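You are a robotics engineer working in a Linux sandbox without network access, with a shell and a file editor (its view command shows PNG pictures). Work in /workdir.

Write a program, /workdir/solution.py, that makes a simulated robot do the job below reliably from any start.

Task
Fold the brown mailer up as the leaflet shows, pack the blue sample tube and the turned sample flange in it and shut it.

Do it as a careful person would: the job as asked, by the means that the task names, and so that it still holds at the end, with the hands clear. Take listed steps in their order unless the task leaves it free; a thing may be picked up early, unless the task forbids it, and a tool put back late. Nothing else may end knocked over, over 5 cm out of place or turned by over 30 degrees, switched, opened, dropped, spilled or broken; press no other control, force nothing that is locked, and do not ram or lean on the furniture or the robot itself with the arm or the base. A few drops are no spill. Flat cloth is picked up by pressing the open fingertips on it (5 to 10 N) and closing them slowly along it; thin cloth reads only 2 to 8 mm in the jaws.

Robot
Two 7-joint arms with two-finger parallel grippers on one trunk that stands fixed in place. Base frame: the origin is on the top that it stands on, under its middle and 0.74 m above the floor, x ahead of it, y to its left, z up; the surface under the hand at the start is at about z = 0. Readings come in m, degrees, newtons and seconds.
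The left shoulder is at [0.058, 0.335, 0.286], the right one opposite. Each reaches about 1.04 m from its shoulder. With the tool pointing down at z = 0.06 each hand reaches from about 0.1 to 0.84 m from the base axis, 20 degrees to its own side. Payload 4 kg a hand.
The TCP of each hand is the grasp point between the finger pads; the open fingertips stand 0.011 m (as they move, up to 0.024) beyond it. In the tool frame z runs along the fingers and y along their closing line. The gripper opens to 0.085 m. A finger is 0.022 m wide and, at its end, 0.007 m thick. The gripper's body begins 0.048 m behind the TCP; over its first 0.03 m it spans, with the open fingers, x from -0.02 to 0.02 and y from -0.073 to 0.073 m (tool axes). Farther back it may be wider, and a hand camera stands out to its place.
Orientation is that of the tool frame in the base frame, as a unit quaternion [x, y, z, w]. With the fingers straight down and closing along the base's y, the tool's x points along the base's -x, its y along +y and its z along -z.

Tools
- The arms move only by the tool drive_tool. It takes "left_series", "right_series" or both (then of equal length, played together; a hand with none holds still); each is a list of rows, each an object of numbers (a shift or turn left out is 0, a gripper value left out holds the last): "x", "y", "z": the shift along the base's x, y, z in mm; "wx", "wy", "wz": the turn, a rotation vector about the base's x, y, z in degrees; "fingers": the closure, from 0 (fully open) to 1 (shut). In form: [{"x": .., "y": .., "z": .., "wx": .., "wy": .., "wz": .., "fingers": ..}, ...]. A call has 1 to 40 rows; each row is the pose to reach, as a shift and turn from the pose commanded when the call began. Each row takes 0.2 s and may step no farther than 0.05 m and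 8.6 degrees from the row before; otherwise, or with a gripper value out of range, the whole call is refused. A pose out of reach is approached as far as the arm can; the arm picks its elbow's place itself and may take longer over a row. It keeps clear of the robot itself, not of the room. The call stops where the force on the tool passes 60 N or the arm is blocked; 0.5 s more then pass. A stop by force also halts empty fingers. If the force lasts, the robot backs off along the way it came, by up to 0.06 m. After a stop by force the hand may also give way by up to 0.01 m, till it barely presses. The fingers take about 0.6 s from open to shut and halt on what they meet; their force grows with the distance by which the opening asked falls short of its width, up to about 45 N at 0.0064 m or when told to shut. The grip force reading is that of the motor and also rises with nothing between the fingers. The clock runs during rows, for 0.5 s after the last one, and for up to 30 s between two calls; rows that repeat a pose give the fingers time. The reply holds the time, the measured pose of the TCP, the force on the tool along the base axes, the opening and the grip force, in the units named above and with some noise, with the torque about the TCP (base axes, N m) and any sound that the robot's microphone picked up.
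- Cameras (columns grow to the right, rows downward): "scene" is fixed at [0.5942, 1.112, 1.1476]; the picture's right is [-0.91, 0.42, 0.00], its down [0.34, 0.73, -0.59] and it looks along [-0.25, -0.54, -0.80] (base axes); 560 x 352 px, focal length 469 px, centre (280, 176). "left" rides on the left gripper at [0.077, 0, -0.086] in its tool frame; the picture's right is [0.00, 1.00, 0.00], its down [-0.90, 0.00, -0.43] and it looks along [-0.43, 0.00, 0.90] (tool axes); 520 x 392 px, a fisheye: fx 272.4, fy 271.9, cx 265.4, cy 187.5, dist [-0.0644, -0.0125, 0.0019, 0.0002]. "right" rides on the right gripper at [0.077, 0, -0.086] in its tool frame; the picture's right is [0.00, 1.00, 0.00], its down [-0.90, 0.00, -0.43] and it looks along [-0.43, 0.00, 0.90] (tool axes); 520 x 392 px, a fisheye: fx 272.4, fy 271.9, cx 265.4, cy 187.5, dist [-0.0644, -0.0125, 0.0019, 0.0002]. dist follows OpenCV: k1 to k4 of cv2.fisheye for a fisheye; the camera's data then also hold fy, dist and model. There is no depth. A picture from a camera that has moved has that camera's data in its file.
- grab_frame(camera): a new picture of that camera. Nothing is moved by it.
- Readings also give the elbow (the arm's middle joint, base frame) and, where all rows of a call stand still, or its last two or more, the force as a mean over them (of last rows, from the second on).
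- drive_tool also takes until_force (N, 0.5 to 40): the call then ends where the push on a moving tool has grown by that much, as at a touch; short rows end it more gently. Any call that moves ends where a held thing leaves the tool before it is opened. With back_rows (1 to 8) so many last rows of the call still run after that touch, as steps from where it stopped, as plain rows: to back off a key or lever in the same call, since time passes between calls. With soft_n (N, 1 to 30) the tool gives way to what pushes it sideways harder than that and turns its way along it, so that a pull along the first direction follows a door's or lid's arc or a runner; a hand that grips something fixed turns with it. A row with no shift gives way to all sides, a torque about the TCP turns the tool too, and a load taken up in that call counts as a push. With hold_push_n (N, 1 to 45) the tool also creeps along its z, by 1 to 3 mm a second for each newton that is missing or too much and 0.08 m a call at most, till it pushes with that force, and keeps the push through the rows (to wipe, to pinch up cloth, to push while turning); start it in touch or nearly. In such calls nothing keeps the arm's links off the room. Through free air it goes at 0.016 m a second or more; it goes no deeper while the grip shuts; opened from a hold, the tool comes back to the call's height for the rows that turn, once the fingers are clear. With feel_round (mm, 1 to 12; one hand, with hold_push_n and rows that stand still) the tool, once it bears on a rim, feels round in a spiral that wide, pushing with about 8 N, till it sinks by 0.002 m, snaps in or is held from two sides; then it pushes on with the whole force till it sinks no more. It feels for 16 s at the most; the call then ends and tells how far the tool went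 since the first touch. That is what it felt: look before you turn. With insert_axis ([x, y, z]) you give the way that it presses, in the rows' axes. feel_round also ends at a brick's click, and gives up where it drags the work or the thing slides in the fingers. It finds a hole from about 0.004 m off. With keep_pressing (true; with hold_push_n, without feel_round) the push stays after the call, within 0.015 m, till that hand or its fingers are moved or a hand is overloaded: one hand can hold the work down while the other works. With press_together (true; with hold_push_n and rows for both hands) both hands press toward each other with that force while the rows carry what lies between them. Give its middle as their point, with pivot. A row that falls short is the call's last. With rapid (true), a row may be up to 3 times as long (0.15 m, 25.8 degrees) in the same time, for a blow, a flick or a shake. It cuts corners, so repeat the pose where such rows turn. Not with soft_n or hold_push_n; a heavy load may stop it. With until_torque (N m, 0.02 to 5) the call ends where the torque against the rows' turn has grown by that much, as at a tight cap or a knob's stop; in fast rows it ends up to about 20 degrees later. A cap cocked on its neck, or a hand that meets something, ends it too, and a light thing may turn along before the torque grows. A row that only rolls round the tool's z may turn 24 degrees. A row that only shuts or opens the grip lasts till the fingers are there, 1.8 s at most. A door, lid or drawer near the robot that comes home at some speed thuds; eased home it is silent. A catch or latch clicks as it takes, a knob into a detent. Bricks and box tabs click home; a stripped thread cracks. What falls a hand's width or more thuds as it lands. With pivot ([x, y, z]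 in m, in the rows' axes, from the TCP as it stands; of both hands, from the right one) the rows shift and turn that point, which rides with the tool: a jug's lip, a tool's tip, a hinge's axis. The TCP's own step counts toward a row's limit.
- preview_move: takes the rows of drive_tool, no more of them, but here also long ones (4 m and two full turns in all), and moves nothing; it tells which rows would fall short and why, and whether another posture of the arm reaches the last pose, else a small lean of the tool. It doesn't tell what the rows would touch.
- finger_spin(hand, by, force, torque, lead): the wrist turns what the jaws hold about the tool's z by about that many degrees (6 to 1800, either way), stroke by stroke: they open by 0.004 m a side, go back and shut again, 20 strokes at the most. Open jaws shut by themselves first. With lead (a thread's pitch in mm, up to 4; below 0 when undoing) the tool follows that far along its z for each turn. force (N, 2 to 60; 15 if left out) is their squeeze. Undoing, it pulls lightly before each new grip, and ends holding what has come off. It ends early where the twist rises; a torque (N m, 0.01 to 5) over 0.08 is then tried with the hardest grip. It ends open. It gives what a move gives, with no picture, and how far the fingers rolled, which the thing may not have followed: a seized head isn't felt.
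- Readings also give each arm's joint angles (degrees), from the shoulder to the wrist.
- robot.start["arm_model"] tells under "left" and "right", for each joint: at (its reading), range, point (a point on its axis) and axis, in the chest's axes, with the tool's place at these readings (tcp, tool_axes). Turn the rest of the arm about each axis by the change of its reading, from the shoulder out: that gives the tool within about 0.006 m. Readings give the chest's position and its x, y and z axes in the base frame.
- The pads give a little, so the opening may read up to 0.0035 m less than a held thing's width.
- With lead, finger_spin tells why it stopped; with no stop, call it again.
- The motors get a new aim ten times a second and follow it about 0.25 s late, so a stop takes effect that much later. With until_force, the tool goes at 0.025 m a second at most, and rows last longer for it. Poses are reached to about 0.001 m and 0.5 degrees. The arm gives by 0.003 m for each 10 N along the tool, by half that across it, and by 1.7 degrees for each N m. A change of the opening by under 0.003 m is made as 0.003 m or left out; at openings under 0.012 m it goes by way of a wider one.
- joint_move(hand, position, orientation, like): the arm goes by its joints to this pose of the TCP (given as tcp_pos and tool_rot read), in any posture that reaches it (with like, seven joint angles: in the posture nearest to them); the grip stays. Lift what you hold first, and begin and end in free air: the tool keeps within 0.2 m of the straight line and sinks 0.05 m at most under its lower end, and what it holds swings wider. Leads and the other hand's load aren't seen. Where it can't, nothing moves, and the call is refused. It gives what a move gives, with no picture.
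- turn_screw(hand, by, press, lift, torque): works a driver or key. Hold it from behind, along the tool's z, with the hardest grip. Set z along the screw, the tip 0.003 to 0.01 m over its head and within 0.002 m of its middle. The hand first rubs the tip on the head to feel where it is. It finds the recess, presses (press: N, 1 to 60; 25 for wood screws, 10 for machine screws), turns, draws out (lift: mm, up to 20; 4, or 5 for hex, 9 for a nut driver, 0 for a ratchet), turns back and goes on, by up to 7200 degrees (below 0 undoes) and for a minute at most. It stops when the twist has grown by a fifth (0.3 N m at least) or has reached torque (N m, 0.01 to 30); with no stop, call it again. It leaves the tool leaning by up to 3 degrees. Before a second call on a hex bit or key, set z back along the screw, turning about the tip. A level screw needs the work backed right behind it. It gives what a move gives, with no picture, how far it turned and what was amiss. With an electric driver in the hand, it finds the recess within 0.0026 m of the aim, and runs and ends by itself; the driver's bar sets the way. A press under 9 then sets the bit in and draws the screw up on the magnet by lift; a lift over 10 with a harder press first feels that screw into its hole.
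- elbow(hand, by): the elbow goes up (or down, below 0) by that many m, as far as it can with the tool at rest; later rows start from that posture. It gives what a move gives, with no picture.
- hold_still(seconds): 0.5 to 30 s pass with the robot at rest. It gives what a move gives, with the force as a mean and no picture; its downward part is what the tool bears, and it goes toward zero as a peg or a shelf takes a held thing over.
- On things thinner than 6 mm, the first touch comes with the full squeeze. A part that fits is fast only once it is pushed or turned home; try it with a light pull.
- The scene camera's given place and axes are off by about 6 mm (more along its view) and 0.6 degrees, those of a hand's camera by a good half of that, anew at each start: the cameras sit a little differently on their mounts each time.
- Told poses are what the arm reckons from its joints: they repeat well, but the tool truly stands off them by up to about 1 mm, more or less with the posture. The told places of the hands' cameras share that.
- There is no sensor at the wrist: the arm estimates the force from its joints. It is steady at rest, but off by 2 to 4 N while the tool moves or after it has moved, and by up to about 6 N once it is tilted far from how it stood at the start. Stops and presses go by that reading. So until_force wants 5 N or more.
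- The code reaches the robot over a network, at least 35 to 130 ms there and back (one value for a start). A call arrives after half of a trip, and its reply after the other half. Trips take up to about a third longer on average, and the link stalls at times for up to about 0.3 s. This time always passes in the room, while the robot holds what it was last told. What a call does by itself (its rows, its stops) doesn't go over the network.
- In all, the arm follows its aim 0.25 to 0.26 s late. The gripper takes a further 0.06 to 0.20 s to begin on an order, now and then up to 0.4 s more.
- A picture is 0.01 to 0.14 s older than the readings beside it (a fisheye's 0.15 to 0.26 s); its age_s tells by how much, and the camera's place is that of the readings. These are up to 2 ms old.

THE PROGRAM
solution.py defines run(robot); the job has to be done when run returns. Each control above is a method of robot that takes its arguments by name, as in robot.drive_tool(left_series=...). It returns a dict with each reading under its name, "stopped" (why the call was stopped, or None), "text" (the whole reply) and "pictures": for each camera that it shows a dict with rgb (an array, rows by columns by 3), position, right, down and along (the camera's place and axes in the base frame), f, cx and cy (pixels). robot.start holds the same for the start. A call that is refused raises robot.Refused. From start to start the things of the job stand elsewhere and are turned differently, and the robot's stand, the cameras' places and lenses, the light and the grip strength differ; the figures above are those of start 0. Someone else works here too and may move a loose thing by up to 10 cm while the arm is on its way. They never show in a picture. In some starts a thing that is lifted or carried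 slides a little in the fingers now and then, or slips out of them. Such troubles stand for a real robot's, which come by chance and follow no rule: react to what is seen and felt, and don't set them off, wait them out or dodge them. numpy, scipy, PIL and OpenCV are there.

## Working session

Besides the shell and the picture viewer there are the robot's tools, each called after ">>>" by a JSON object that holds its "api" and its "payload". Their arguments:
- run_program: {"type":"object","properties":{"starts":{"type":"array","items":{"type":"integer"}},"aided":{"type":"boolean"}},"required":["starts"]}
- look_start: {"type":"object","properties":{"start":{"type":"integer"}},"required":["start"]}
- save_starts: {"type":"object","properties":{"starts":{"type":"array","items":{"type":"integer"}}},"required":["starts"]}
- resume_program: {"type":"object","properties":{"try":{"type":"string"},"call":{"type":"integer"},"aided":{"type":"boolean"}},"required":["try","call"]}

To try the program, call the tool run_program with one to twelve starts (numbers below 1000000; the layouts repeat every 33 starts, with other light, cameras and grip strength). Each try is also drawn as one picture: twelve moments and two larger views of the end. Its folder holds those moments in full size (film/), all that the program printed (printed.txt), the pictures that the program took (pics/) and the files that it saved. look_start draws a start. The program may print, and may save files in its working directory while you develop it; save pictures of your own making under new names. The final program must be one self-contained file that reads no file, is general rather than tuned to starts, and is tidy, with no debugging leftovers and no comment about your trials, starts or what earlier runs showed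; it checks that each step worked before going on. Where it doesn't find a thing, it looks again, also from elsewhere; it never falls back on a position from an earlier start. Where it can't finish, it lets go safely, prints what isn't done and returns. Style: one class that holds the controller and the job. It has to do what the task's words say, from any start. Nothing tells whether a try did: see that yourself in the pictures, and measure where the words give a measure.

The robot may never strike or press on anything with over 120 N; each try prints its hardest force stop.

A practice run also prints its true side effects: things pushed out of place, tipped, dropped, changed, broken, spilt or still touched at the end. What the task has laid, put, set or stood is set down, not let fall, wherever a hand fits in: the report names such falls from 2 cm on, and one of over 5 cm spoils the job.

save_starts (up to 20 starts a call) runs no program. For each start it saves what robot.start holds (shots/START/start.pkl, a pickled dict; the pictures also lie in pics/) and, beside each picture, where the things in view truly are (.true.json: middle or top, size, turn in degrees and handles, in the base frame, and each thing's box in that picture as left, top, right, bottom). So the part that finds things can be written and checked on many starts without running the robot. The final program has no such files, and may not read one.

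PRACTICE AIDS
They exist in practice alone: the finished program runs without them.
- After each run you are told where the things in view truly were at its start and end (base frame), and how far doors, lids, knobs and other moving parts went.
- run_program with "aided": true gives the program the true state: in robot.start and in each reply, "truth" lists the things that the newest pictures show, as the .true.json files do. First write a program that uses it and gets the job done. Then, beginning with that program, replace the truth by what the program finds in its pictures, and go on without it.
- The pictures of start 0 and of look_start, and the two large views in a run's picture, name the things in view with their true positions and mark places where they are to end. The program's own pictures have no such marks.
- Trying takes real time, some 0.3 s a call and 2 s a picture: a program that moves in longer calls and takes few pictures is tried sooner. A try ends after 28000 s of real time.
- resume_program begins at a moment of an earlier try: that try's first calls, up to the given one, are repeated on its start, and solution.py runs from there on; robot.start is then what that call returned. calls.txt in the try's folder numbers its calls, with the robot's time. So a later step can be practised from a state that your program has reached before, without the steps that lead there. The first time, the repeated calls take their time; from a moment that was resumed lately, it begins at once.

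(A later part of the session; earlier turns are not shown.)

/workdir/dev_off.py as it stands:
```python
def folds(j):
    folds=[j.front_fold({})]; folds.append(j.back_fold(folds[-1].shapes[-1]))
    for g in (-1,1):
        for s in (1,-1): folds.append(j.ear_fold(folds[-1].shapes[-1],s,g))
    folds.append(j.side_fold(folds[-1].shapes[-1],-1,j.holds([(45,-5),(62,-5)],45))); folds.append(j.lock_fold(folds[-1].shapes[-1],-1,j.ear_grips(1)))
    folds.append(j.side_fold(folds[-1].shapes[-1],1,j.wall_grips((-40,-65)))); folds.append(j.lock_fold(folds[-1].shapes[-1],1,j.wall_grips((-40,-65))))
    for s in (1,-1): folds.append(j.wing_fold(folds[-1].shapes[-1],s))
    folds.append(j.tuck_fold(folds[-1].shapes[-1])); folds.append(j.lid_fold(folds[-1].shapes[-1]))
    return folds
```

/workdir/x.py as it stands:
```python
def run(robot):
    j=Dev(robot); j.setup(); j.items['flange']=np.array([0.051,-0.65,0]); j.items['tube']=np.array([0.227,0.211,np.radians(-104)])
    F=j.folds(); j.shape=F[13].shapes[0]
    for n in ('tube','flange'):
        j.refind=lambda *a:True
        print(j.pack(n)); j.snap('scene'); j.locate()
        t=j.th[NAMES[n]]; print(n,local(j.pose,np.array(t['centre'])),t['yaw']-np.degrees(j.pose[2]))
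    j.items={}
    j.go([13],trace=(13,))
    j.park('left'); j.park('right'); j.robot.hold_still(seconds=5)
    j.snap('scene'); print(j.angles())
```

View /workdir/v/m.png

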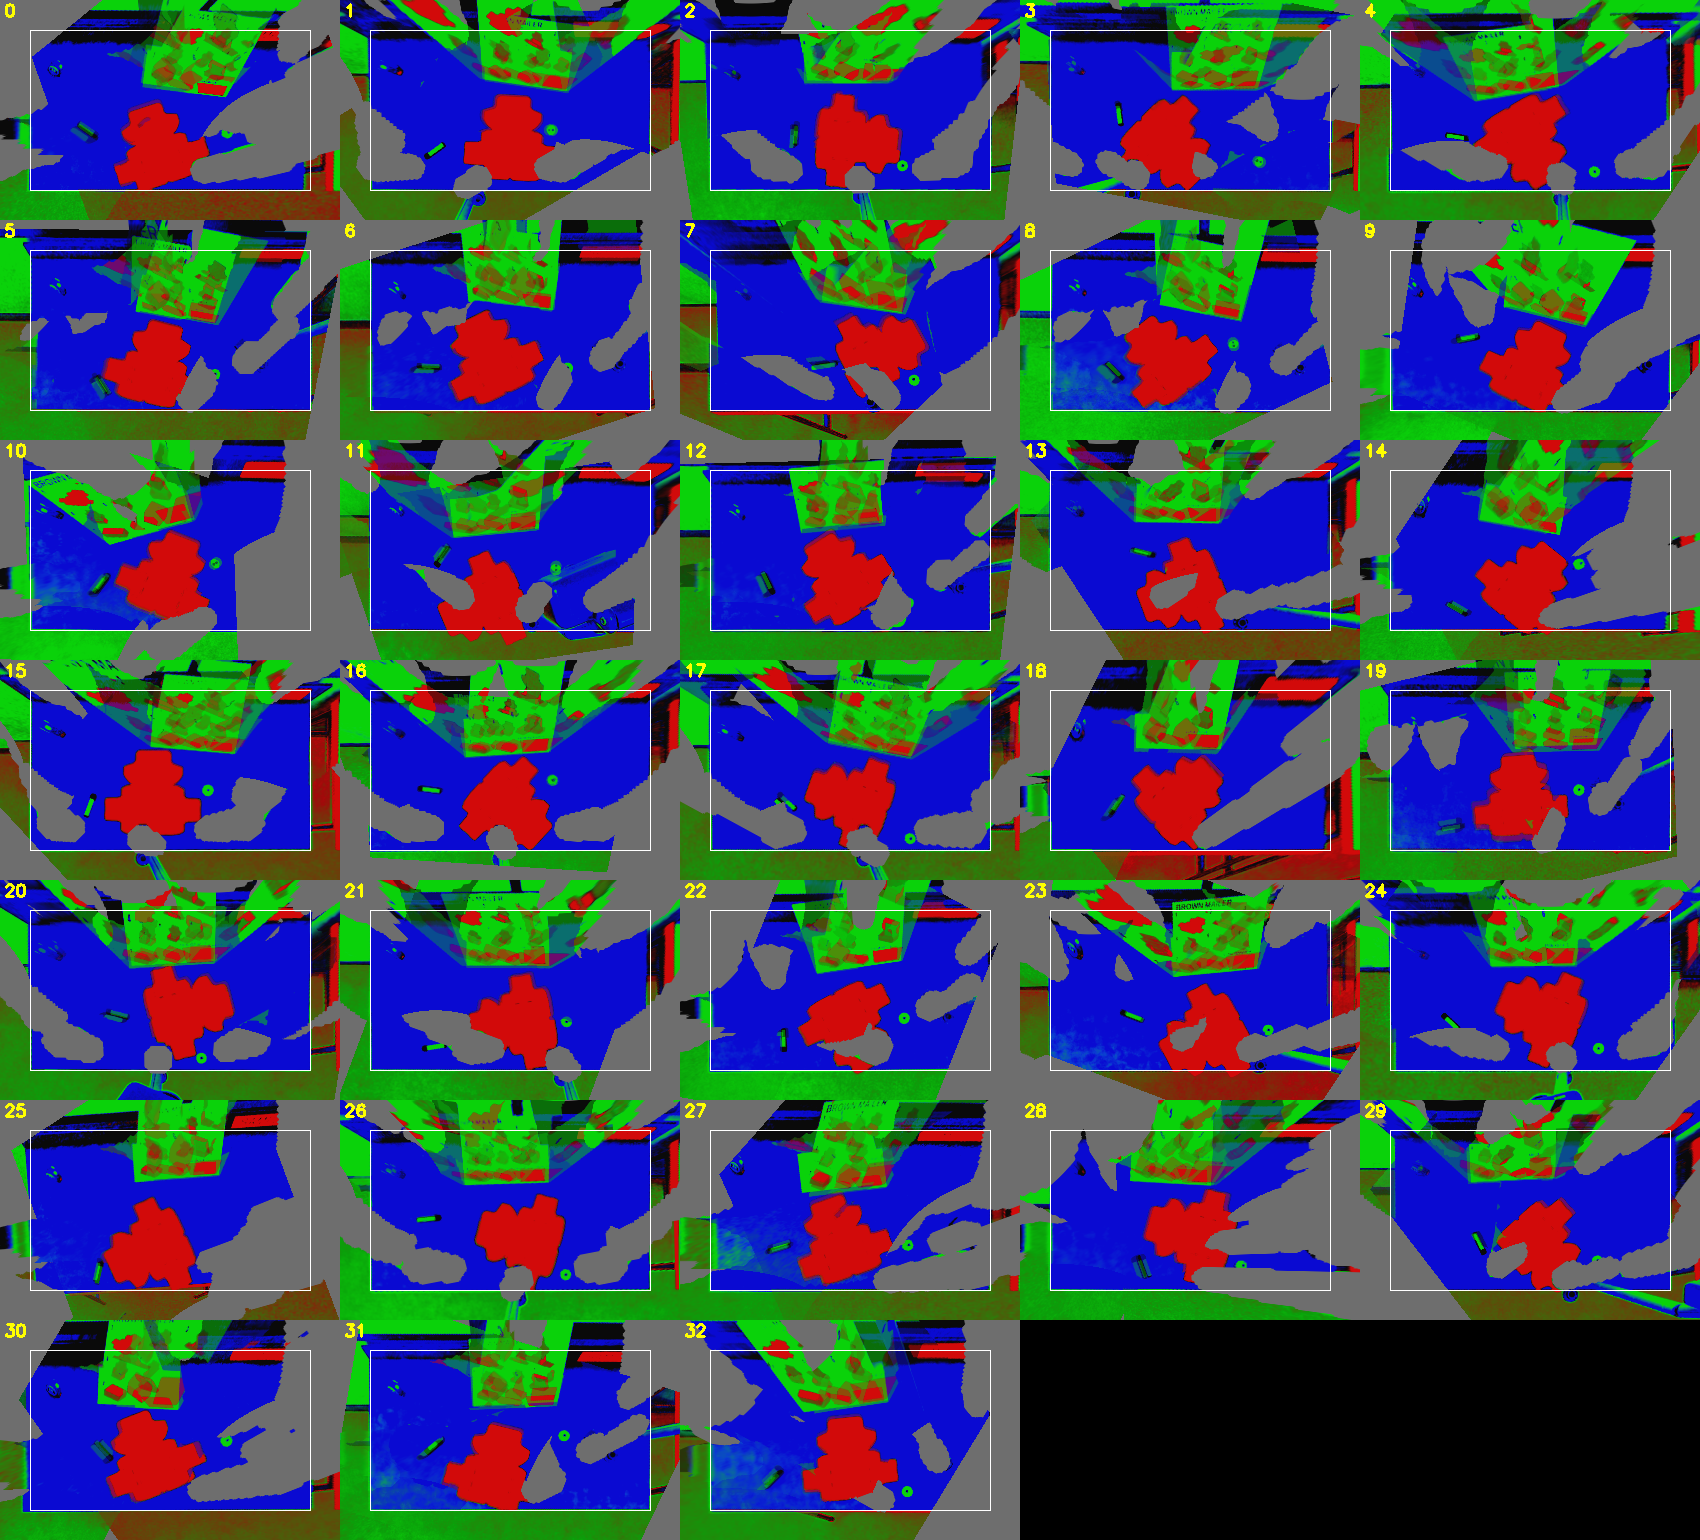

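```bash
cd /workdir && wc -l src/*.py dev.py x.py dev_off.py fake.py && cat src/a_head.py src/b_arm.py
```

```text
   284 src/a_head.py
   335 src/b_arm.py
   234 src/c_fold.py
    85 src/d_do.py
   354 src/e_plan.py
   118 src/f_items.py
   122 src/g_see.py
    93 dev.py
    11 x.py
     9 dev_off.py
    60 fake.py
  1705 total
"""Fold a roll-end mailer from its flat blank, pack a tube and a flange in it and shut it.

World lengths are in metres. Everything about the mailer is in millimetres in its own frame:
the origin is on the table under the middle of its floor, x runs along the front wall and
y points to the lid. Angles are in degrees unless they are joint angles.
"""
import re
from collections import namedtuple
from functools import cache

import cv2
import numpy as np
from scipy import ndimage, optimize, sparse
from scipy.sparse.csgraph import dijkstra
from scipy.spatial import cKDTree
from scipy.spatial.transform import Rotation

HANDS = ("left", "right")
OTHER = {"left": "right", "right": "left"}
UP = np.array([0.0, 0.0, 1.0])
OPEN = 85.0  # widest gap of the fingers, mm
CARD = 3.0  # thickness of the card, mm
ITEM_SIZES = {"tube": (0.045, 0.013), "flange": (0.0, 0.027)}  # half length of the core, and radius round it
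ITEM_WIDTHS = {"tube": 19.0, "flange": 52.0}  # mm
GRID, GRID_STEP = (25, 45, 36), 0.03  # mailer poses that the planner weighs: depth, length, turn
REGRIP = 25.0  # cost of one more grip or push, in seconds
ITEM_COST = 50.0  # cost of putting a thing aside
FOLDED = {"front": 90, "back": 90, "lid": 90, "tuck": 90, **{
    name + mark: 90 for name in ("front ear", "back ear", "outer", "top", "inner", "wing") for mark in "+-"}}
LOCKED = {side: {"front": 88, "back": 88, **{name + mark: 90 for name in ("front ear", "back ear", "outer", "top", "inner")}}
          for side, mark in ((1, "+"), (-1, "-"))}

# A fingertip pose in the mailer's frame. pace is in mm per row, then is what follows on arrival.
Key = namedtuple("Key", "tip rot gap pace then give", defaults=(0.0, 20.0, None, None))
# One two-handed fold: alternative lists of keys for the working hand, the mailer's shapes on the
# way, where the other hand may hold it and how hard.
Fold = namedtuple("Fold", "name strokes shapes holds force brace", defaults=((0, 0),))
# Over the grid of poses: a fold's slack and the slack for moving the mailer before it; the
# footprints of the fold and of the mailer before it.
Stage = namedtuple("Stage", "slack free busy covered")
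# A move of the flat blank: a hand, its key and the direction in which it pushes an edge (None if it
# rubs on top); the poses of the blank on the way, and those with which the key goes.
Push = namedtuple("Push", "hand key inward way track")
Policy = namedtuple("Policy", "here moved onward")


class Failed(Exception):
    """A step did not work."""


def mirrored(points):
    return [(-x, y) for x, y in reversed(points)]


def blank_panels():
    """name: (parent, point on the crease, crease axis, outline on the flat blank)."""
    notch = [(10 * np.cos(a), -121.5 + 10 * np.sin(a)) for a in np.linspace(np.pi, 0, 5)]
    tuck = [(86, 236.4), (86, 273), (84, 281), (80, 287), (74, 291), (66, 293)]
    panels = {
        "floor": (None, (0, 0), (1, 0), [(-103.2, -59), (103.2, -59), (103.2, 59), (-103.2, 59)]),
        "front": ("floor", (0, -59), (-1, 0),
                  [(-100, -59), (-100, -121.5)] + notch + [(100, -121.5), (100, -59)]),
        "back": ("floor", (0, 59), (1, 0), [(-100, 59), (100, 59), (100, 122), (-100, 122)]),
        "lid": ("back", (0, 122), (1, 0), [(-92, 122), (92, 122), (92, 236.4), (-92, 236.4)]),
        "tuck": ("lid", (0, 236.4), (1, 0), tuck + mirrored(tuck)),
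    }
    ear = [(100, 61), (150, 61), (152, 64), (152, 103), (127, 117), (100, 119)]
    inner = [(173.1, -55.5), (235, -53), (235, 53), (173.1, 55.5)]
    wing = [(92, 123), (100, 124.5), (110, 129), (120, 137), (130, 149), (143, 170), (143, 210), (92, 229)]
    for side, mark in ((1, "+"), (-1, "-")):
        for name, parent, crease, outline in (
                ("front ear", "front", 100, [(x, -y) for x, y in reversed(ear)]),
                ("back ear", "back", 100, ear),
                ("outer", "floor", 103.2, [(103.2, -59), (166.3, -59), (166.3, 59), (103.2, 59)]),
                ("top", "outer" + mark, 166.3, [(166.3, -56), (173.1, -56), (173.1, 56), (166.3, 56)]),
                ("inner", "top" + mark, 173.1, inner),
                ("wing", "lid", 92, wing)):
            panels[name + mark] = (parent, (side * crease, 0), (0, -side),
                                   outline if side > 0 else mirrored(outline))
    return {name: (parent, np.array([*point, CARD / 2]), np.array([*axis, 0.0]), np.array(outline, float))
            for name, (parent, point, axis, outline) in panels.items()}


PANELS = blank_panels()


def unit(vector):
    vector = np.asarray(vector, float)
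    return vector / np.linalg.norm(vector, axis=-1, keepdims=True)


def turn(axis, degrees):
    return Rotation.from_rotvec(np.asarray(axis, float) * np.radians(degrees)).as_matrix()


def spin(angle, first=0, second=1):
    """Rotation matrices that turn one coordinate axis toward another by angles in radians."""
    angle = np.asarray(angle, float)
    rot = np.zeros(angle.shape + (3, 3)) + np.eye(3)
    rot[..., first, first] = rot[..., second, second] = np.cos(angle)
    rot[..., second, first] = np.sin(angle)
    rot[..., first, second] = -np.sin(angle)
    return rot


def wrap(angle):
    return (angle + np.pi) % (2 * np.pi) - np.pi


def heading(degrees):
    return np.array([np.cos(np.radians(degrees)), np.sin(np.radians(degrees))])


def attitude(camera, lean=(0, 0)):
    """Tool axes with the fingers down, the camera to one side and the wrist leaning toward x and y."""
    along = -unit([*np.tan(np.radians(lean)), 1.0])
    side = np.array([*camera, 0.0])
    side = unit(side - along * (side @ along))
    return np.column_stack([side, np.cross(along, side), along])


def tip_reach(gap):
    """How far the fingertips stand beyond the TCP at a gap, both in mm."""
    return np.sqrt(57.5 ** 2 - (np.asarray(gap) / 2 - 5.7) ** 2) - 33.0


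def panel_frames(shape):
    """Rotation and shift that take each panel from the flat blank to a shape (crease angles by name)."""
    frames = {None: (np.eye(3), np.zeros(3))}
    for name, (parent, point, axis, _) in PANELS.items():
        rot, shift = frames[parent]
        bend = turn(axis, shape.get(name, 0.0))
        frames[name] = (rot @ bend, shift + rot @ (point - bend @ point))
    return frames


def rim_points(outline, spacing):
    """Evenly spaced points round an outline, and its outward normals there."""
    points, normals = [], []
    for start, end in zip(outline, np.roll(outline, -1, axis=0)):
        count = max(1, round(np.linalg.norm(end - start) / spacing))
        points.append(start + np.outer((np.arange(count) + 0.5) / count, end - start))
        normals.append(np.tile(unit([end[1] - start[1], start[0] - end[0]]), (count, 1)))
    return np.vstack(points), np.vstack(normals)


@cache
def panel_points(name, spacing, filled):
    """Points on the rim of a panel of the flat blank and, if filled, all over it."""
    outline = PANELS[name][3]
    flat = np.vstack([outline, rim_points(outline, spacing)[0]])
    if filled:
        low, high = outline.min(0), outline.max(0)
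        grid = np.mgrid[low[0]:high[0]:spacing, low[1]:high[1]:spacing].reshape(2, -1).T
        contour = outline.astype(np.float32)
        flat = np.vstack([flat] + [p for p in grid if cv2.pointPolygonTest(contour, tuple(p), False) > 0])
    return np.column_stack([flat, np.full(len(flat), CARD / 2)])


def card_points(shape, spacing, filled=True):
    """Points on the mailer in a shape, in its own frame, in metres."""
    frames = panel_frames(shape)
    cloud = np.vstack([panel_points(name, spacing, filled) @ frames[name][0].T + frames[name][1] for name in PANELS])
    return cloud[np.unique(np.round(cloud / (0.6 * spacing)), axis=0, return_index=True)[1]] / 1000


def hand_balls(gap):
    """Spheres that cover a hand: centres in the tool frame and radii, in metres."""
    tip = float(tip_reach(gap))
    balls = [(0, side * y, z, r) for side in (1, -1) for y, z, r in (
        (gap / 2 + 4, tip - 10, 11), (gap / 2 + 7, tip - 29, 14), (gap / 2 + 14, tip - 49, 19),
        (42 + gap / 8, -62, 21))]
    balls += [(0, 0, -80, 36), (0, 0, -115, 42), (0, 0, -160, 44), (0, 0, -210, 45), (0, 0, -260, 46),
              (0, 0, -309, 56), (76, 0, -102, 27), (52, 24, -176, 28), (52, -24, -176, 28)]
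    balls = np.array(balls) / 1000
    return balls[:, :3], balls[:, 3]


def placed(pose, points):
    """Points of a thing's own frame in the world, for one pose (x, y, yaw) or many."""
    pose = np.asarray(pose, float)
    return points @ np.swapaxes(spin(pose[..., 2]), -1, -2) + (pose * [1, 1, 0])[..., None, :]


def local(pose, points):
    """World points in the frame of a thing at a pose (x, y, yaw)."""
    return (points - np.array([pose[0], pose[1], 0.0])) @ spin(pose[2])


def tool_pose(pose, key):
    """TCP position and tool axes in the world for a key, with the mailer at one pose or many."""
    tcp = (np.asarray(key.tip, float) - key.rot[:, 2] * tip_reach(key.gap)) / 1000
    return placed(pose, tcp[None])[..., 0, :], spin(np.asarray(pose)[..., 2]) @ key.rot


def ball_gap(first, first_radii, second, second_radii):
    """Least distance between two sets of spheres."""
    square = ((first ** 2).sum(-1)[..., :, None] + (second ** 2).sum(-1)[..., None, :]
              - 2 * first @ np.swapaxes(second, -1, -2))
    return (np.sqrt(np.maximum(square, 0)) - first_radii[:, None] - second_radii).min((-1, -2))




def composed(pose, step):
    """Poses after steps that are given in the frames of those poses."""
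    cos, sin = np.cos(pose[..., 2]), np.sin(pose[..., 2])
    return pose + np.stack([cos * step[..., 0] - sin * step[..., 1], sin * step[..., 0] + cos * step[..., 1],
                            step[..., 2] + 0 * cos], axis=-1)


def between(first, second, spacing=0.012):
    """Poses of the mailer on the straight way from one pose to another."""
    step = np.r_[second[:2] - first[:2], wrap(second[2] - first[2])]
    return first + np.outer(np.linspace(0, 1, 2 + int(np.linalg.norm(step * [1, 1, 0.25]) / spacing)), step)


def key_balls(key):
    """The spheres of a hand at a key, in the mailer's frame."""
    position, rot = tool_pose(np.zeros(3), key)
    centres, radii = hand_balls(key.gap)
    return position + centres @ rot.T, radii


def raised(key, height):
    """The key lifted so that the lowest corner of the fingertips is at a height over it."""
    return key._replace(tip=np.asarray(key.tip) + (height + 11 * abs(key.rot[2, 0])) * UP)


def withdrawn(key, distance):
    """The key drawn back along the fingers."""
    return key._replace(tip=np.asarray(key.tip) - distance * key.rot[:, 2], pace=20.0, then=None)


def project(picture, points):
    """Pixel positions of world points in a picture."""
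    x, y, z = np.moveaxis((points - picture["position"]) @ picture["axes"], -1, 0)
    radius = np.hypot(x, y) + 1e-9
    angle = np.minimum(np.arctan2(radius, z), 1.4)
    if picture.get("model") == "fisheye":
        spread = angle * np.polyval([*picture["dist"][::-1], 1], angle ** 2)
    else:
        spread = np.tan(angle)
    return np.stack([picture["cx"] + picture["f"] * spread * x / radius,
                     picture["cy"] + picture.get("fy", picture["f"]) * spread * y / radius], axis=-1)


def rays(picture, stride):
    """Directions, in the camera's axes, of the middles of square blocks of pixels."""
    rows, columns = np.indices(np.array(picture["rgb"].shape[:2]) // stride) * stride + (stride - 1) / 2
    x, y = (columns - picture["cx"]) / picture["f"], (rows - picture["cy"]) / picture.get("fy", picture["f"])
    if picture.get("model") != "fisheye":
        return unit(np.dstack([x, y, np.ones_like(x)]))
    spread, angles = np.hypot(x, y) + 1e-9, np.linspace(0, 1.45, 60)
    angle = np.interp(spread, angles * np.polyval([*picture["dist"][::-1], 1], angles ** 2), angles)
    return np.dstack([np.sin(angle) * x / spread, np.sin(angle) * y / spread, np.cos(angle)])


def hidden(origin, directions, centres, radii):
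    """Which rays from an origin meet any of some spheres that do not hold the origin."""
    offsets = centres - origin[..., None, :]
    square = (offsets ** 2).sum(-1) - radii ** 2
    return (directions @ np.swapaxes(offsets, -1, -2) > np.sqrt(np.where(square > 0, square, np.inf))[..., None, :]).any(-1)


def sampled(image, pixels):
    """Values of an image between its pixels, zero outside it."""
    return ndimage.map_coordinates(image, np.moveaxis(pixels[..., ::-1], -1, 0), order=1)


def lattice(spans, steps):
    """All combinations of evenly spaced numbers, each from minus to plus its span."""
    axes = [np.arange(-int(span / step), int(span / step) + 1) * step for span, step in zip(spans, steps)]
    return np.stack(np.meshgrid(*axes, indexing="ij"), axis=-1).reshape(-1, len(axes))


def box_rim(half_x, half_y, height, spacing):
    """Points round a level rectangle."""
    flat = rim_points(np.array([(-1, -1), (1, -1), (1, 1), (-1, 1)]) * [half_x, half_y], spacing)[0]
    return np.column_stack([flat, np.full(len(flat), height)])


def circle(radius, height, count=24):
    return np.array([(*(radius * heading(angle)), height) for angle in np.arange(count) * 360 / count])
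class MailerJob:
    """The controller of the two arms and the job that they do."""

    def __init__(self, robot):
        self.robot = robot
        self.reading = robot.start
        self.random = np.random.default_rng(0)
        self.aim = {hand: self.measured(hand) for hand in HANDS}
        self.gap = {hand: OPEN for hand in HANDS}
        self.shoulder, self.links = {}, {}
        for hand in HANDS:
            model = robot.start["arm_model"][hand]
            points = np.array(model["point"] + [model["tcp"]]) + robot.start["chest position"]
            self.shoulder[hand] = np.array([points[0, 0], points[0, 1], points[1, 2]])
            self.links[hand] = np.linalg.norm(np.diff(points[1::2], axis=0), axis=1)
        self.table = None  # pose of the table top
        self.leaflet = None  # pose of the leaflet's stand
        self.clutter = []  # (x, y, radius) of small things that must stay as they are
        self.items = {}  # poses of the things to pack that still lie on the table
        self.pose = None  # pose of the mailer
        self.shape = {}  # its crease angles
        self.holder = None  # the hand that holds the mailer
        self.load = None  # the hand that carries a thing, and the thing's spheres in its tool frame
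        self.sounds = []
        self.hold_lists = {}
        self.casts = {}  # each camera's tint of the grey mat
        self.mounts = {camera: np.zeros(6) for camera in (*HANDS, "scene")}  # how each sits off its told place

    # ---- Arm model: the elbow stays above the line from shoulder to wrist.

    def measured(self, hand):
< truncated lines 329-365 >
... the forearm and the upper arm."""
        centres, radii = hand_balls(gap)
        wrist = position - self.links[hand][2] * rot[..., 2]
        limbs = [wrist + (elbow - wrist) * share for share in (0.25, 0.5, 0.75, 1.0)]
        limbs += [elbow + (self.shoulder[hand] - elbow) * share for share in (0.2, 0.4, 0.6)]
        return (np.concatenate([position[..., None, :] + centres @ np.swapaxes(rot, -1, -2),
                                np.stack(limbs, axis=-2)], axis=-2),
                np.r_[radii, 0.05, 0.05, 0.055, 0.07, 0.055, 0.055, 0.055])

    def present_balls(self, hand):
        return self.arm_balls(hand, *self.measured(hand), np.array(self.reading[hand + "_elbow"]), self.gap[hand])

    # ---- Room model

    def room_distance(self, points):
        """Distance of points from the leaflet, the window behind the table and small things."""
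        along, depth, height = np.moveaxis(local(self.leaflet, points), -1, 0)
        profile = np.maximum(np.maximum(0.453 * height - 0.891 * (depth + 0.0965), height - 0.265),
                             0.976 * (depth - 0.0965) + 0.216 * height)
        beyond = np.abs(along) - 0.21
        distance = (np.hypot(np.maximum(profile, 0), np.maximum(beyond, 0))
                    + np.minimum(np.maximum(profile, beyond), 0))
        distance = np.minimum(distance, 0.39 - local(self.table, points)[..., 0])
        for x, y, radius in self.clutter:
            distance = np.minimum(distance, self.post_distance(points, x, y, 0.075) - radius)
        return distance

    @staticmethod
    def post_distance(points, x, y, height):
        return np.sqrt((points[..., 0] - x) ** 2 + (points[..., 1] - y) ** 2
                       + np.maximum(points[..., 2] - height, 0) ** 2)

    def trunk_distance(self, points):
        """Distance of points from the camera mast and the columns of the arms."""
        distance = np.minimum(self.post_distance(points, -0.015, 0, 1.0) - 0.04,
                              self.post_distance(points, 0.015, 0, 0.08) - 0.07)
        for x, y, z in self.shoulder.values():
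            distance = np.minimum(distance, self.post_distance(points, x, y, z) - 0.06)
        return distance

    def item_distance(self, points, items=None):
        """Distance of points from the things to pack."""
        distance = np.ones(points.shape[:-1])
        for name, pose in (self.items if items is None else items).items():
            half, radius = ITEM_SIZES[name]
            x, y, z = np.moveaxis(local(pose, points), -1, 0)
            distance = np.minimum(distance, np.sqrt(np.maximum(np.abs(x) - half, 0) ** 2 + y ** 2
                                                    + np.maximum(z - 0.01, 0) ** 2) - radius)
        return distance

    def table_margin(self, points):
        """How far points lie inside the table's edges."""
        return ([0.4, 0.7] - np.abs(local(self.table, points)[..., :2])).min(-1)

    def arm_clearance(self, balls, radii):
        """Clearance of an arm's spheres from the room and the trunk."""
        return np.minimum((self.room_distance(balls) - radii).min(-1),
                          (self.trunk_distance(balls[..., :-3, :]) - radii[:-3]).min(-1))

    def reach(self, hand, position, rot, gap):
        """Joint angles, slack and spheres of an arm at tool poses."""
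        angles, slack = self.joints(hand, position, rot)
        balls, radii = self.arm_balls(hand, position, rot, self.forward(hand, angles)[2], gap)
        return angles, np.minimum(slack, self.arm_clearance(balls, radii) - 0.01), balls, radii

    # ---- Motion

    def call(self, control, **arguments):
        try:
            self.reading = getattr(self.robot, control)(**arguments)
        except self.robot.Refused as refusal:
            raise Failed(f"the robot refused a move ({refusal})") from refusal
        self.sounds += [line for line in self.reading["text"].splitlines() if "click" in line.lower()]
        return self.reading

    def drive(self, ways, **options):
        """Lead hands through lists of (position, axes, gap, metres per row); False if stopped short."""
        rows = {hand: [] for hand in ways}
        last = {hand: (*self.aim[hand], self.gap[hand]) for hand in ways}
        for goals in zip(*ways.values()):
            turns = [Rotation.from_matrix(goal[1] @ last[hand][1].T).as_rotvec()
                     for hand, goal in zip(ways, goals)]
            count = max(max(np.linalg.norm(goal[0] - last[hand][0]) / goal[3], np.linalg.norm(rotvec) / 0.145,
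                            abs(goal[2] - last[hand][2]) / (2000 * goal[3]))
                        for hand, goal, rotvec in zip(ways, goals, turns))
            count = max(1, int(np.ceil(count - 1e-6)))
            for hand, (position, rot, gap, _), rotvec in zip(ways, goals, turns):
                start, start_rot, start_gap = last[hand]
                for share in np.arange(1, count + 1) / count:
                    rows[hand].append((start + (position - start) * share,
                                       Rotation.from_rotvec(rotvec * share).as_matrix() @ start_rot,
                                       start_gap + (gap - start_gap) * share))
                last[hand] = (position, rot, gap)
        while any(rows.values()):
            size = min(self.chunk_size(hand, rows[hand]) for hand in rows)
            stop = self.call("drive_tool", **options, **{
                hand + "_series": [self.row(hand, *goal) for goal in rows[hand][:size]] for hand in rows})["stopped"]
            if stop:
                rows = {hand: rows.get(hand, [(*self.aim[hand], self.gap[hand])] * max(map(len, rows.values())))
                        for hand in {*rows, self.holder} - {None}}
                self.aim = {hand: self.measured(hand) for hand in HANDS}
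                if "left the tool" not in stop or self.load is not None:
                    return False
                size = min(int(re.search(r"\d+", stop).group()), len(rows[next(iter(ways))]) - 1)
                self.gap.update({hand: rows[hand][size][2] for hand in rows})
                return self.drive({hand: [(*goal, 0.049) for goal in rows[hand][size:]] for hand in rows}, **options)
            for hand in rows:
                self.aim[hand], self.gap[hand] = rows[hand][:size][-1][:2], rows[hand][:size][-1][2]
            rows = {hand: rows[hand][size:] for hand in rows}
        return True

    def chunk_size(self, hand, rows):
        """How many rows fit in one call; their turn from its start must stay short of a half turn."""
        for index, (_, rot, _) in enumerate(rows[:40]):
            if np.trace(rot @ self.aim[hand][1].T) < -0.9:
                return index
        return 40

    def row(self, hand, position, rot, gap):
        shift = (position - self.aim[hand][0]) * 1000
        rotvec = Rotation.from_matrix(rot @ self.aim[hand][1].T).as_rotvec(degrees=True)
        values = [*shift, *rotvec, np.clip(1 - gap / OPEN, 0, 1)]
        return dict(zip(("x", "y", "z", "wx", "wy", "wz", "fingers"), map(float, values)))

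    def opening(self, hand):
        return self.reading[hand + "_opening"] * 1000

    def force(self, hand):
        return np.array(self.reading[hand + "_wrist_force"], float)

    def move(self, hand, position=None, rot=None, gap=None, pace=0.04, **options):
        goal = (self.aim[hand][0] if position is None else position, self.aim[hand][1] if rot is None else rot,
                self.gap[hand] if gap is None else gap, pace)
        return self.drive({hand: [goal]}, **options)

    def settle(self, hand):
        """In free air: take up any difference between where the hand is and where it was sent."""
        position, rot = self.aim[hand]
        for _ in range(3):
            found, found_rot = self.measured(hand)
            if np.linalg.norm(found - position) < 0.002 and np.trace(found_rot @ rot.T) > 2.9995:
                return
            self.aim[hand] = (found, found_rot)
            self.move(hand, position, rot)
        self.aim[hand] = self.measured(hand)
        raise Failed(f"the {hand} hand does not get where it is sent")

    def straighten(self, hand):
        """In free air: bring an elbow that has swung sideways back over the line from shoulder to wrist."""
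        angles = self.joints(hand, *self.aim[hand])[0]
        if np.linalg.norm(self.forward(hand, angles)[2] - self.reading[hand + "_elbow"]) > 0.04:
            self.call("elbow", hand=hand, by=0.3)
        if abs(self.reading[hand + "_joint angles"][2]) > 50 and self.aim[hand][0][2] > 0.2:
            pan, lift, bend, twist, flex, roll = np.degrees(angles)
            side = 1 if hand == "left" else -1
            self.call("joint_move", hand=hand, position=list(map(float, self.aim[hand][0])),
                      orientation=list(map(float, Rotation.from_matrix(self.aim[hand][1]).as_quat())),
                      like=list(map(float, (-side * pan, lift, 0, bend, -side * twist, flex, side * roll))))

    def free_space(self, hand, gap):
        """A function that gives the clearance of an arm at joint angles from everything around it."""
        card = cKDTree(placed(self.pose, card_points(self.shape, 12))) if self.pose is not None else None
        other = self.present_balls(OTHER[hand])

        def clearance(angles):
            position, rot, elbow = self.forward(hand, angles)
            balls, radii = self.arm_balls(hand, position, rot, elbow, gap)
            if self.load is not None and self.load[0] == hand:
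                balls = np.concatenate([position[:, None] + self.load[1] @ np.swapaxes(rot, -1, -2), balls], axis=1)
                radii = np.r_[self.load[2], radii]
            near = np.minimum(self.item_distance(balls), balls[..., 2])
            if card is not None:
                near = np.minimum(near, card.query(balls, distance_upper_bound=0.15)[0])
            return np.minimum.reduce([(near - radii).min(-1), self.arm_clearance(balls, radii) - 0.005,
                                      ball_gap(balls, radii, *other) - 0.015,
                                      self.joint_slack(hand, angles) + 0.02])
        return clearance

    def route(self, hand, goal, clearance):
        """A list of joint angles that leads to a goal with room to spare, or None."""
        start = self.joints(hand, *self.aim[hand])[0]
        roll = np.radians(self.reading[hand + "_joint angles"][6]) * (1 if hand == "left" else -1)
        start[5] = roll + wrap(start[5] - roll)
        ends = np.array([start, goal])
        allowed = np.minimum(clearance(ends) - 0.002, 0.02)
        weight = np.array([0.6, 0.6, 0.5, 0.3, 0.35, 0.1])

        def passable(first, second):
            count = 2 + int(np.abs((second - first) * weight).sum() / 0.012)
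            angles = np.linspace(first, second, count)
            away = np.abs((angles[:, None] - ends) * weight).sum(-1)
            return (clearance(angles) >= np.minimum((allowed + 0.1 * away).min(-1), 0.02)).all()

        def duration(path):
            return (np.abs(np.diff(path, axis=0)) * [1.3, 1.3, 1.3, 1, 1, 1]).max(-1).sum()

        def lifted(angles, height):
            position, rot, _ = self.forward(hand, angles)
            return angles + wrap(self.joints(hand, position + height * UP, rot)[0] - angles)

        paths = [np.array([start, lifted(start, a), lifted(goal, b), goal])
                 for a in (0, 0.05, 0.12, 0.2, 0.3) for b in (0, 0.05, 0.12, 0.2, 0.3)]
        for path in sorted(paths, key=duration):
            if all(passable(a, b) for a, b in zip(path, path[1:])):
                return path
        trees = [([start], [0]), ([goal], [0])]
        for attempt in range(900):
            aim = start + (goal - start) * self.random.uniform() + self.random.normal(size=6) * [.7, .4, .4, .5, .5, .7]
            tips = {}
            for side in (attempt % 2, 1 - attempt % 2):
                nodes, parents = trees[side]
                distance = np.abs((np.array(nodes) - aim) * weight).sum(-1)
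                parent = distance.argmin()
                if not tips:
                    aim = nodes[parent] + (aim - nodes[parent]) * min(1, 0.15 / distance[parent])
                if not passable(nodes[parent], aim):
                    break
                nodes.append(aim)
                parents.append(parent)
                tips[side] = [len(nodes) - 1]
                while tips[side][-1]:
                    tips[side].append(parents[tips[side][-1]])
            if len(tips) == 2:
                nodes = [trees[0][0][i] for i in tips[0][::-1]] + [trees[1][0][i] for i in tips[1][1:]]
                path = [0]
                while path[-1] < len(nodes) - 1:
                    path.append(next(i for i in range(len(nodes) - 1, path[-1], -1)
                                     if i == path[-1] + 1 or passable(nodes[path[-1]], nodes[i])))
                return np.array(nodes)[path]
        return None

    def travel(self, hand, position, rot, gap=None, insist=True):
        """Bring a hand through free air to a pose, moving the other one aside if it is free and in the way."""
        gap = self.gap[hand] if gap is None else gap
        goal = self.joints(hand, position, rot)[0]
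        path = self.route(hand, goal, self.free_space(hand, max(gap, self.gap[hand])))
        if path is None and insist and self.holder is None:
            self.park(OTHER[hand], insist=False)
            path = self.route(hand, goal, self.free_space(hand, max(gap, self.gap[hand])))
        if path is None:
            raise Failed(f"no free way for the {hand} hand")
        way, last = [], self.aim[hand]
        angles = np.vstack([np.linspace(a, b, 2 + int(np.abs(b - a).max() / 0.01))[1:]
                            for a, b in zip(path, path[1:])])
        poses = list(zip(*self.forward(hand, angles)[:2]))
        for this, following in zip(poses, poses[1:]):
            if np.linalg.norm(following[0] - last[0]) > 0.045 or np.trace(following[1] @ last[1].T) < 2.98:
                way.append((*this, gap, 0.049))
                last = this
        way.append((position, rot, gap, 0.049))
        for part in np.array_split(np.arange(len(way)), 1 + len(way) // 22):
            if not self.drive({hand: way[part[0]:part[-1] + 1]}):
                raise Failed(f"the {hand} hand met something on its way")
            self.straighten(hand)
        self.settle(hand)

    def rest_pose(self, hand):
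        """A pose high up on the hand's own side, clear of the work."""
        side = 1 if hand == "left" else -1
        position = self.shoulder[hand] * [1, 1, 0] + [*(0.36 * heading(55 * side)), 0.3]
        return position, attitude(heading(55 * side))

    def park(self, hand, insist=True):
        position, rot = self.rest_pose(hand)
        if np.linalg.norm(self.aim[hand][0] - position) > 0.01:
            roll = np.clip(self.joints(hand, *self.aim[hand])[0][5], -2.0, 2.0)
            self.travel(hand, position, spin(-roll) @ rot, insist=insist)
```

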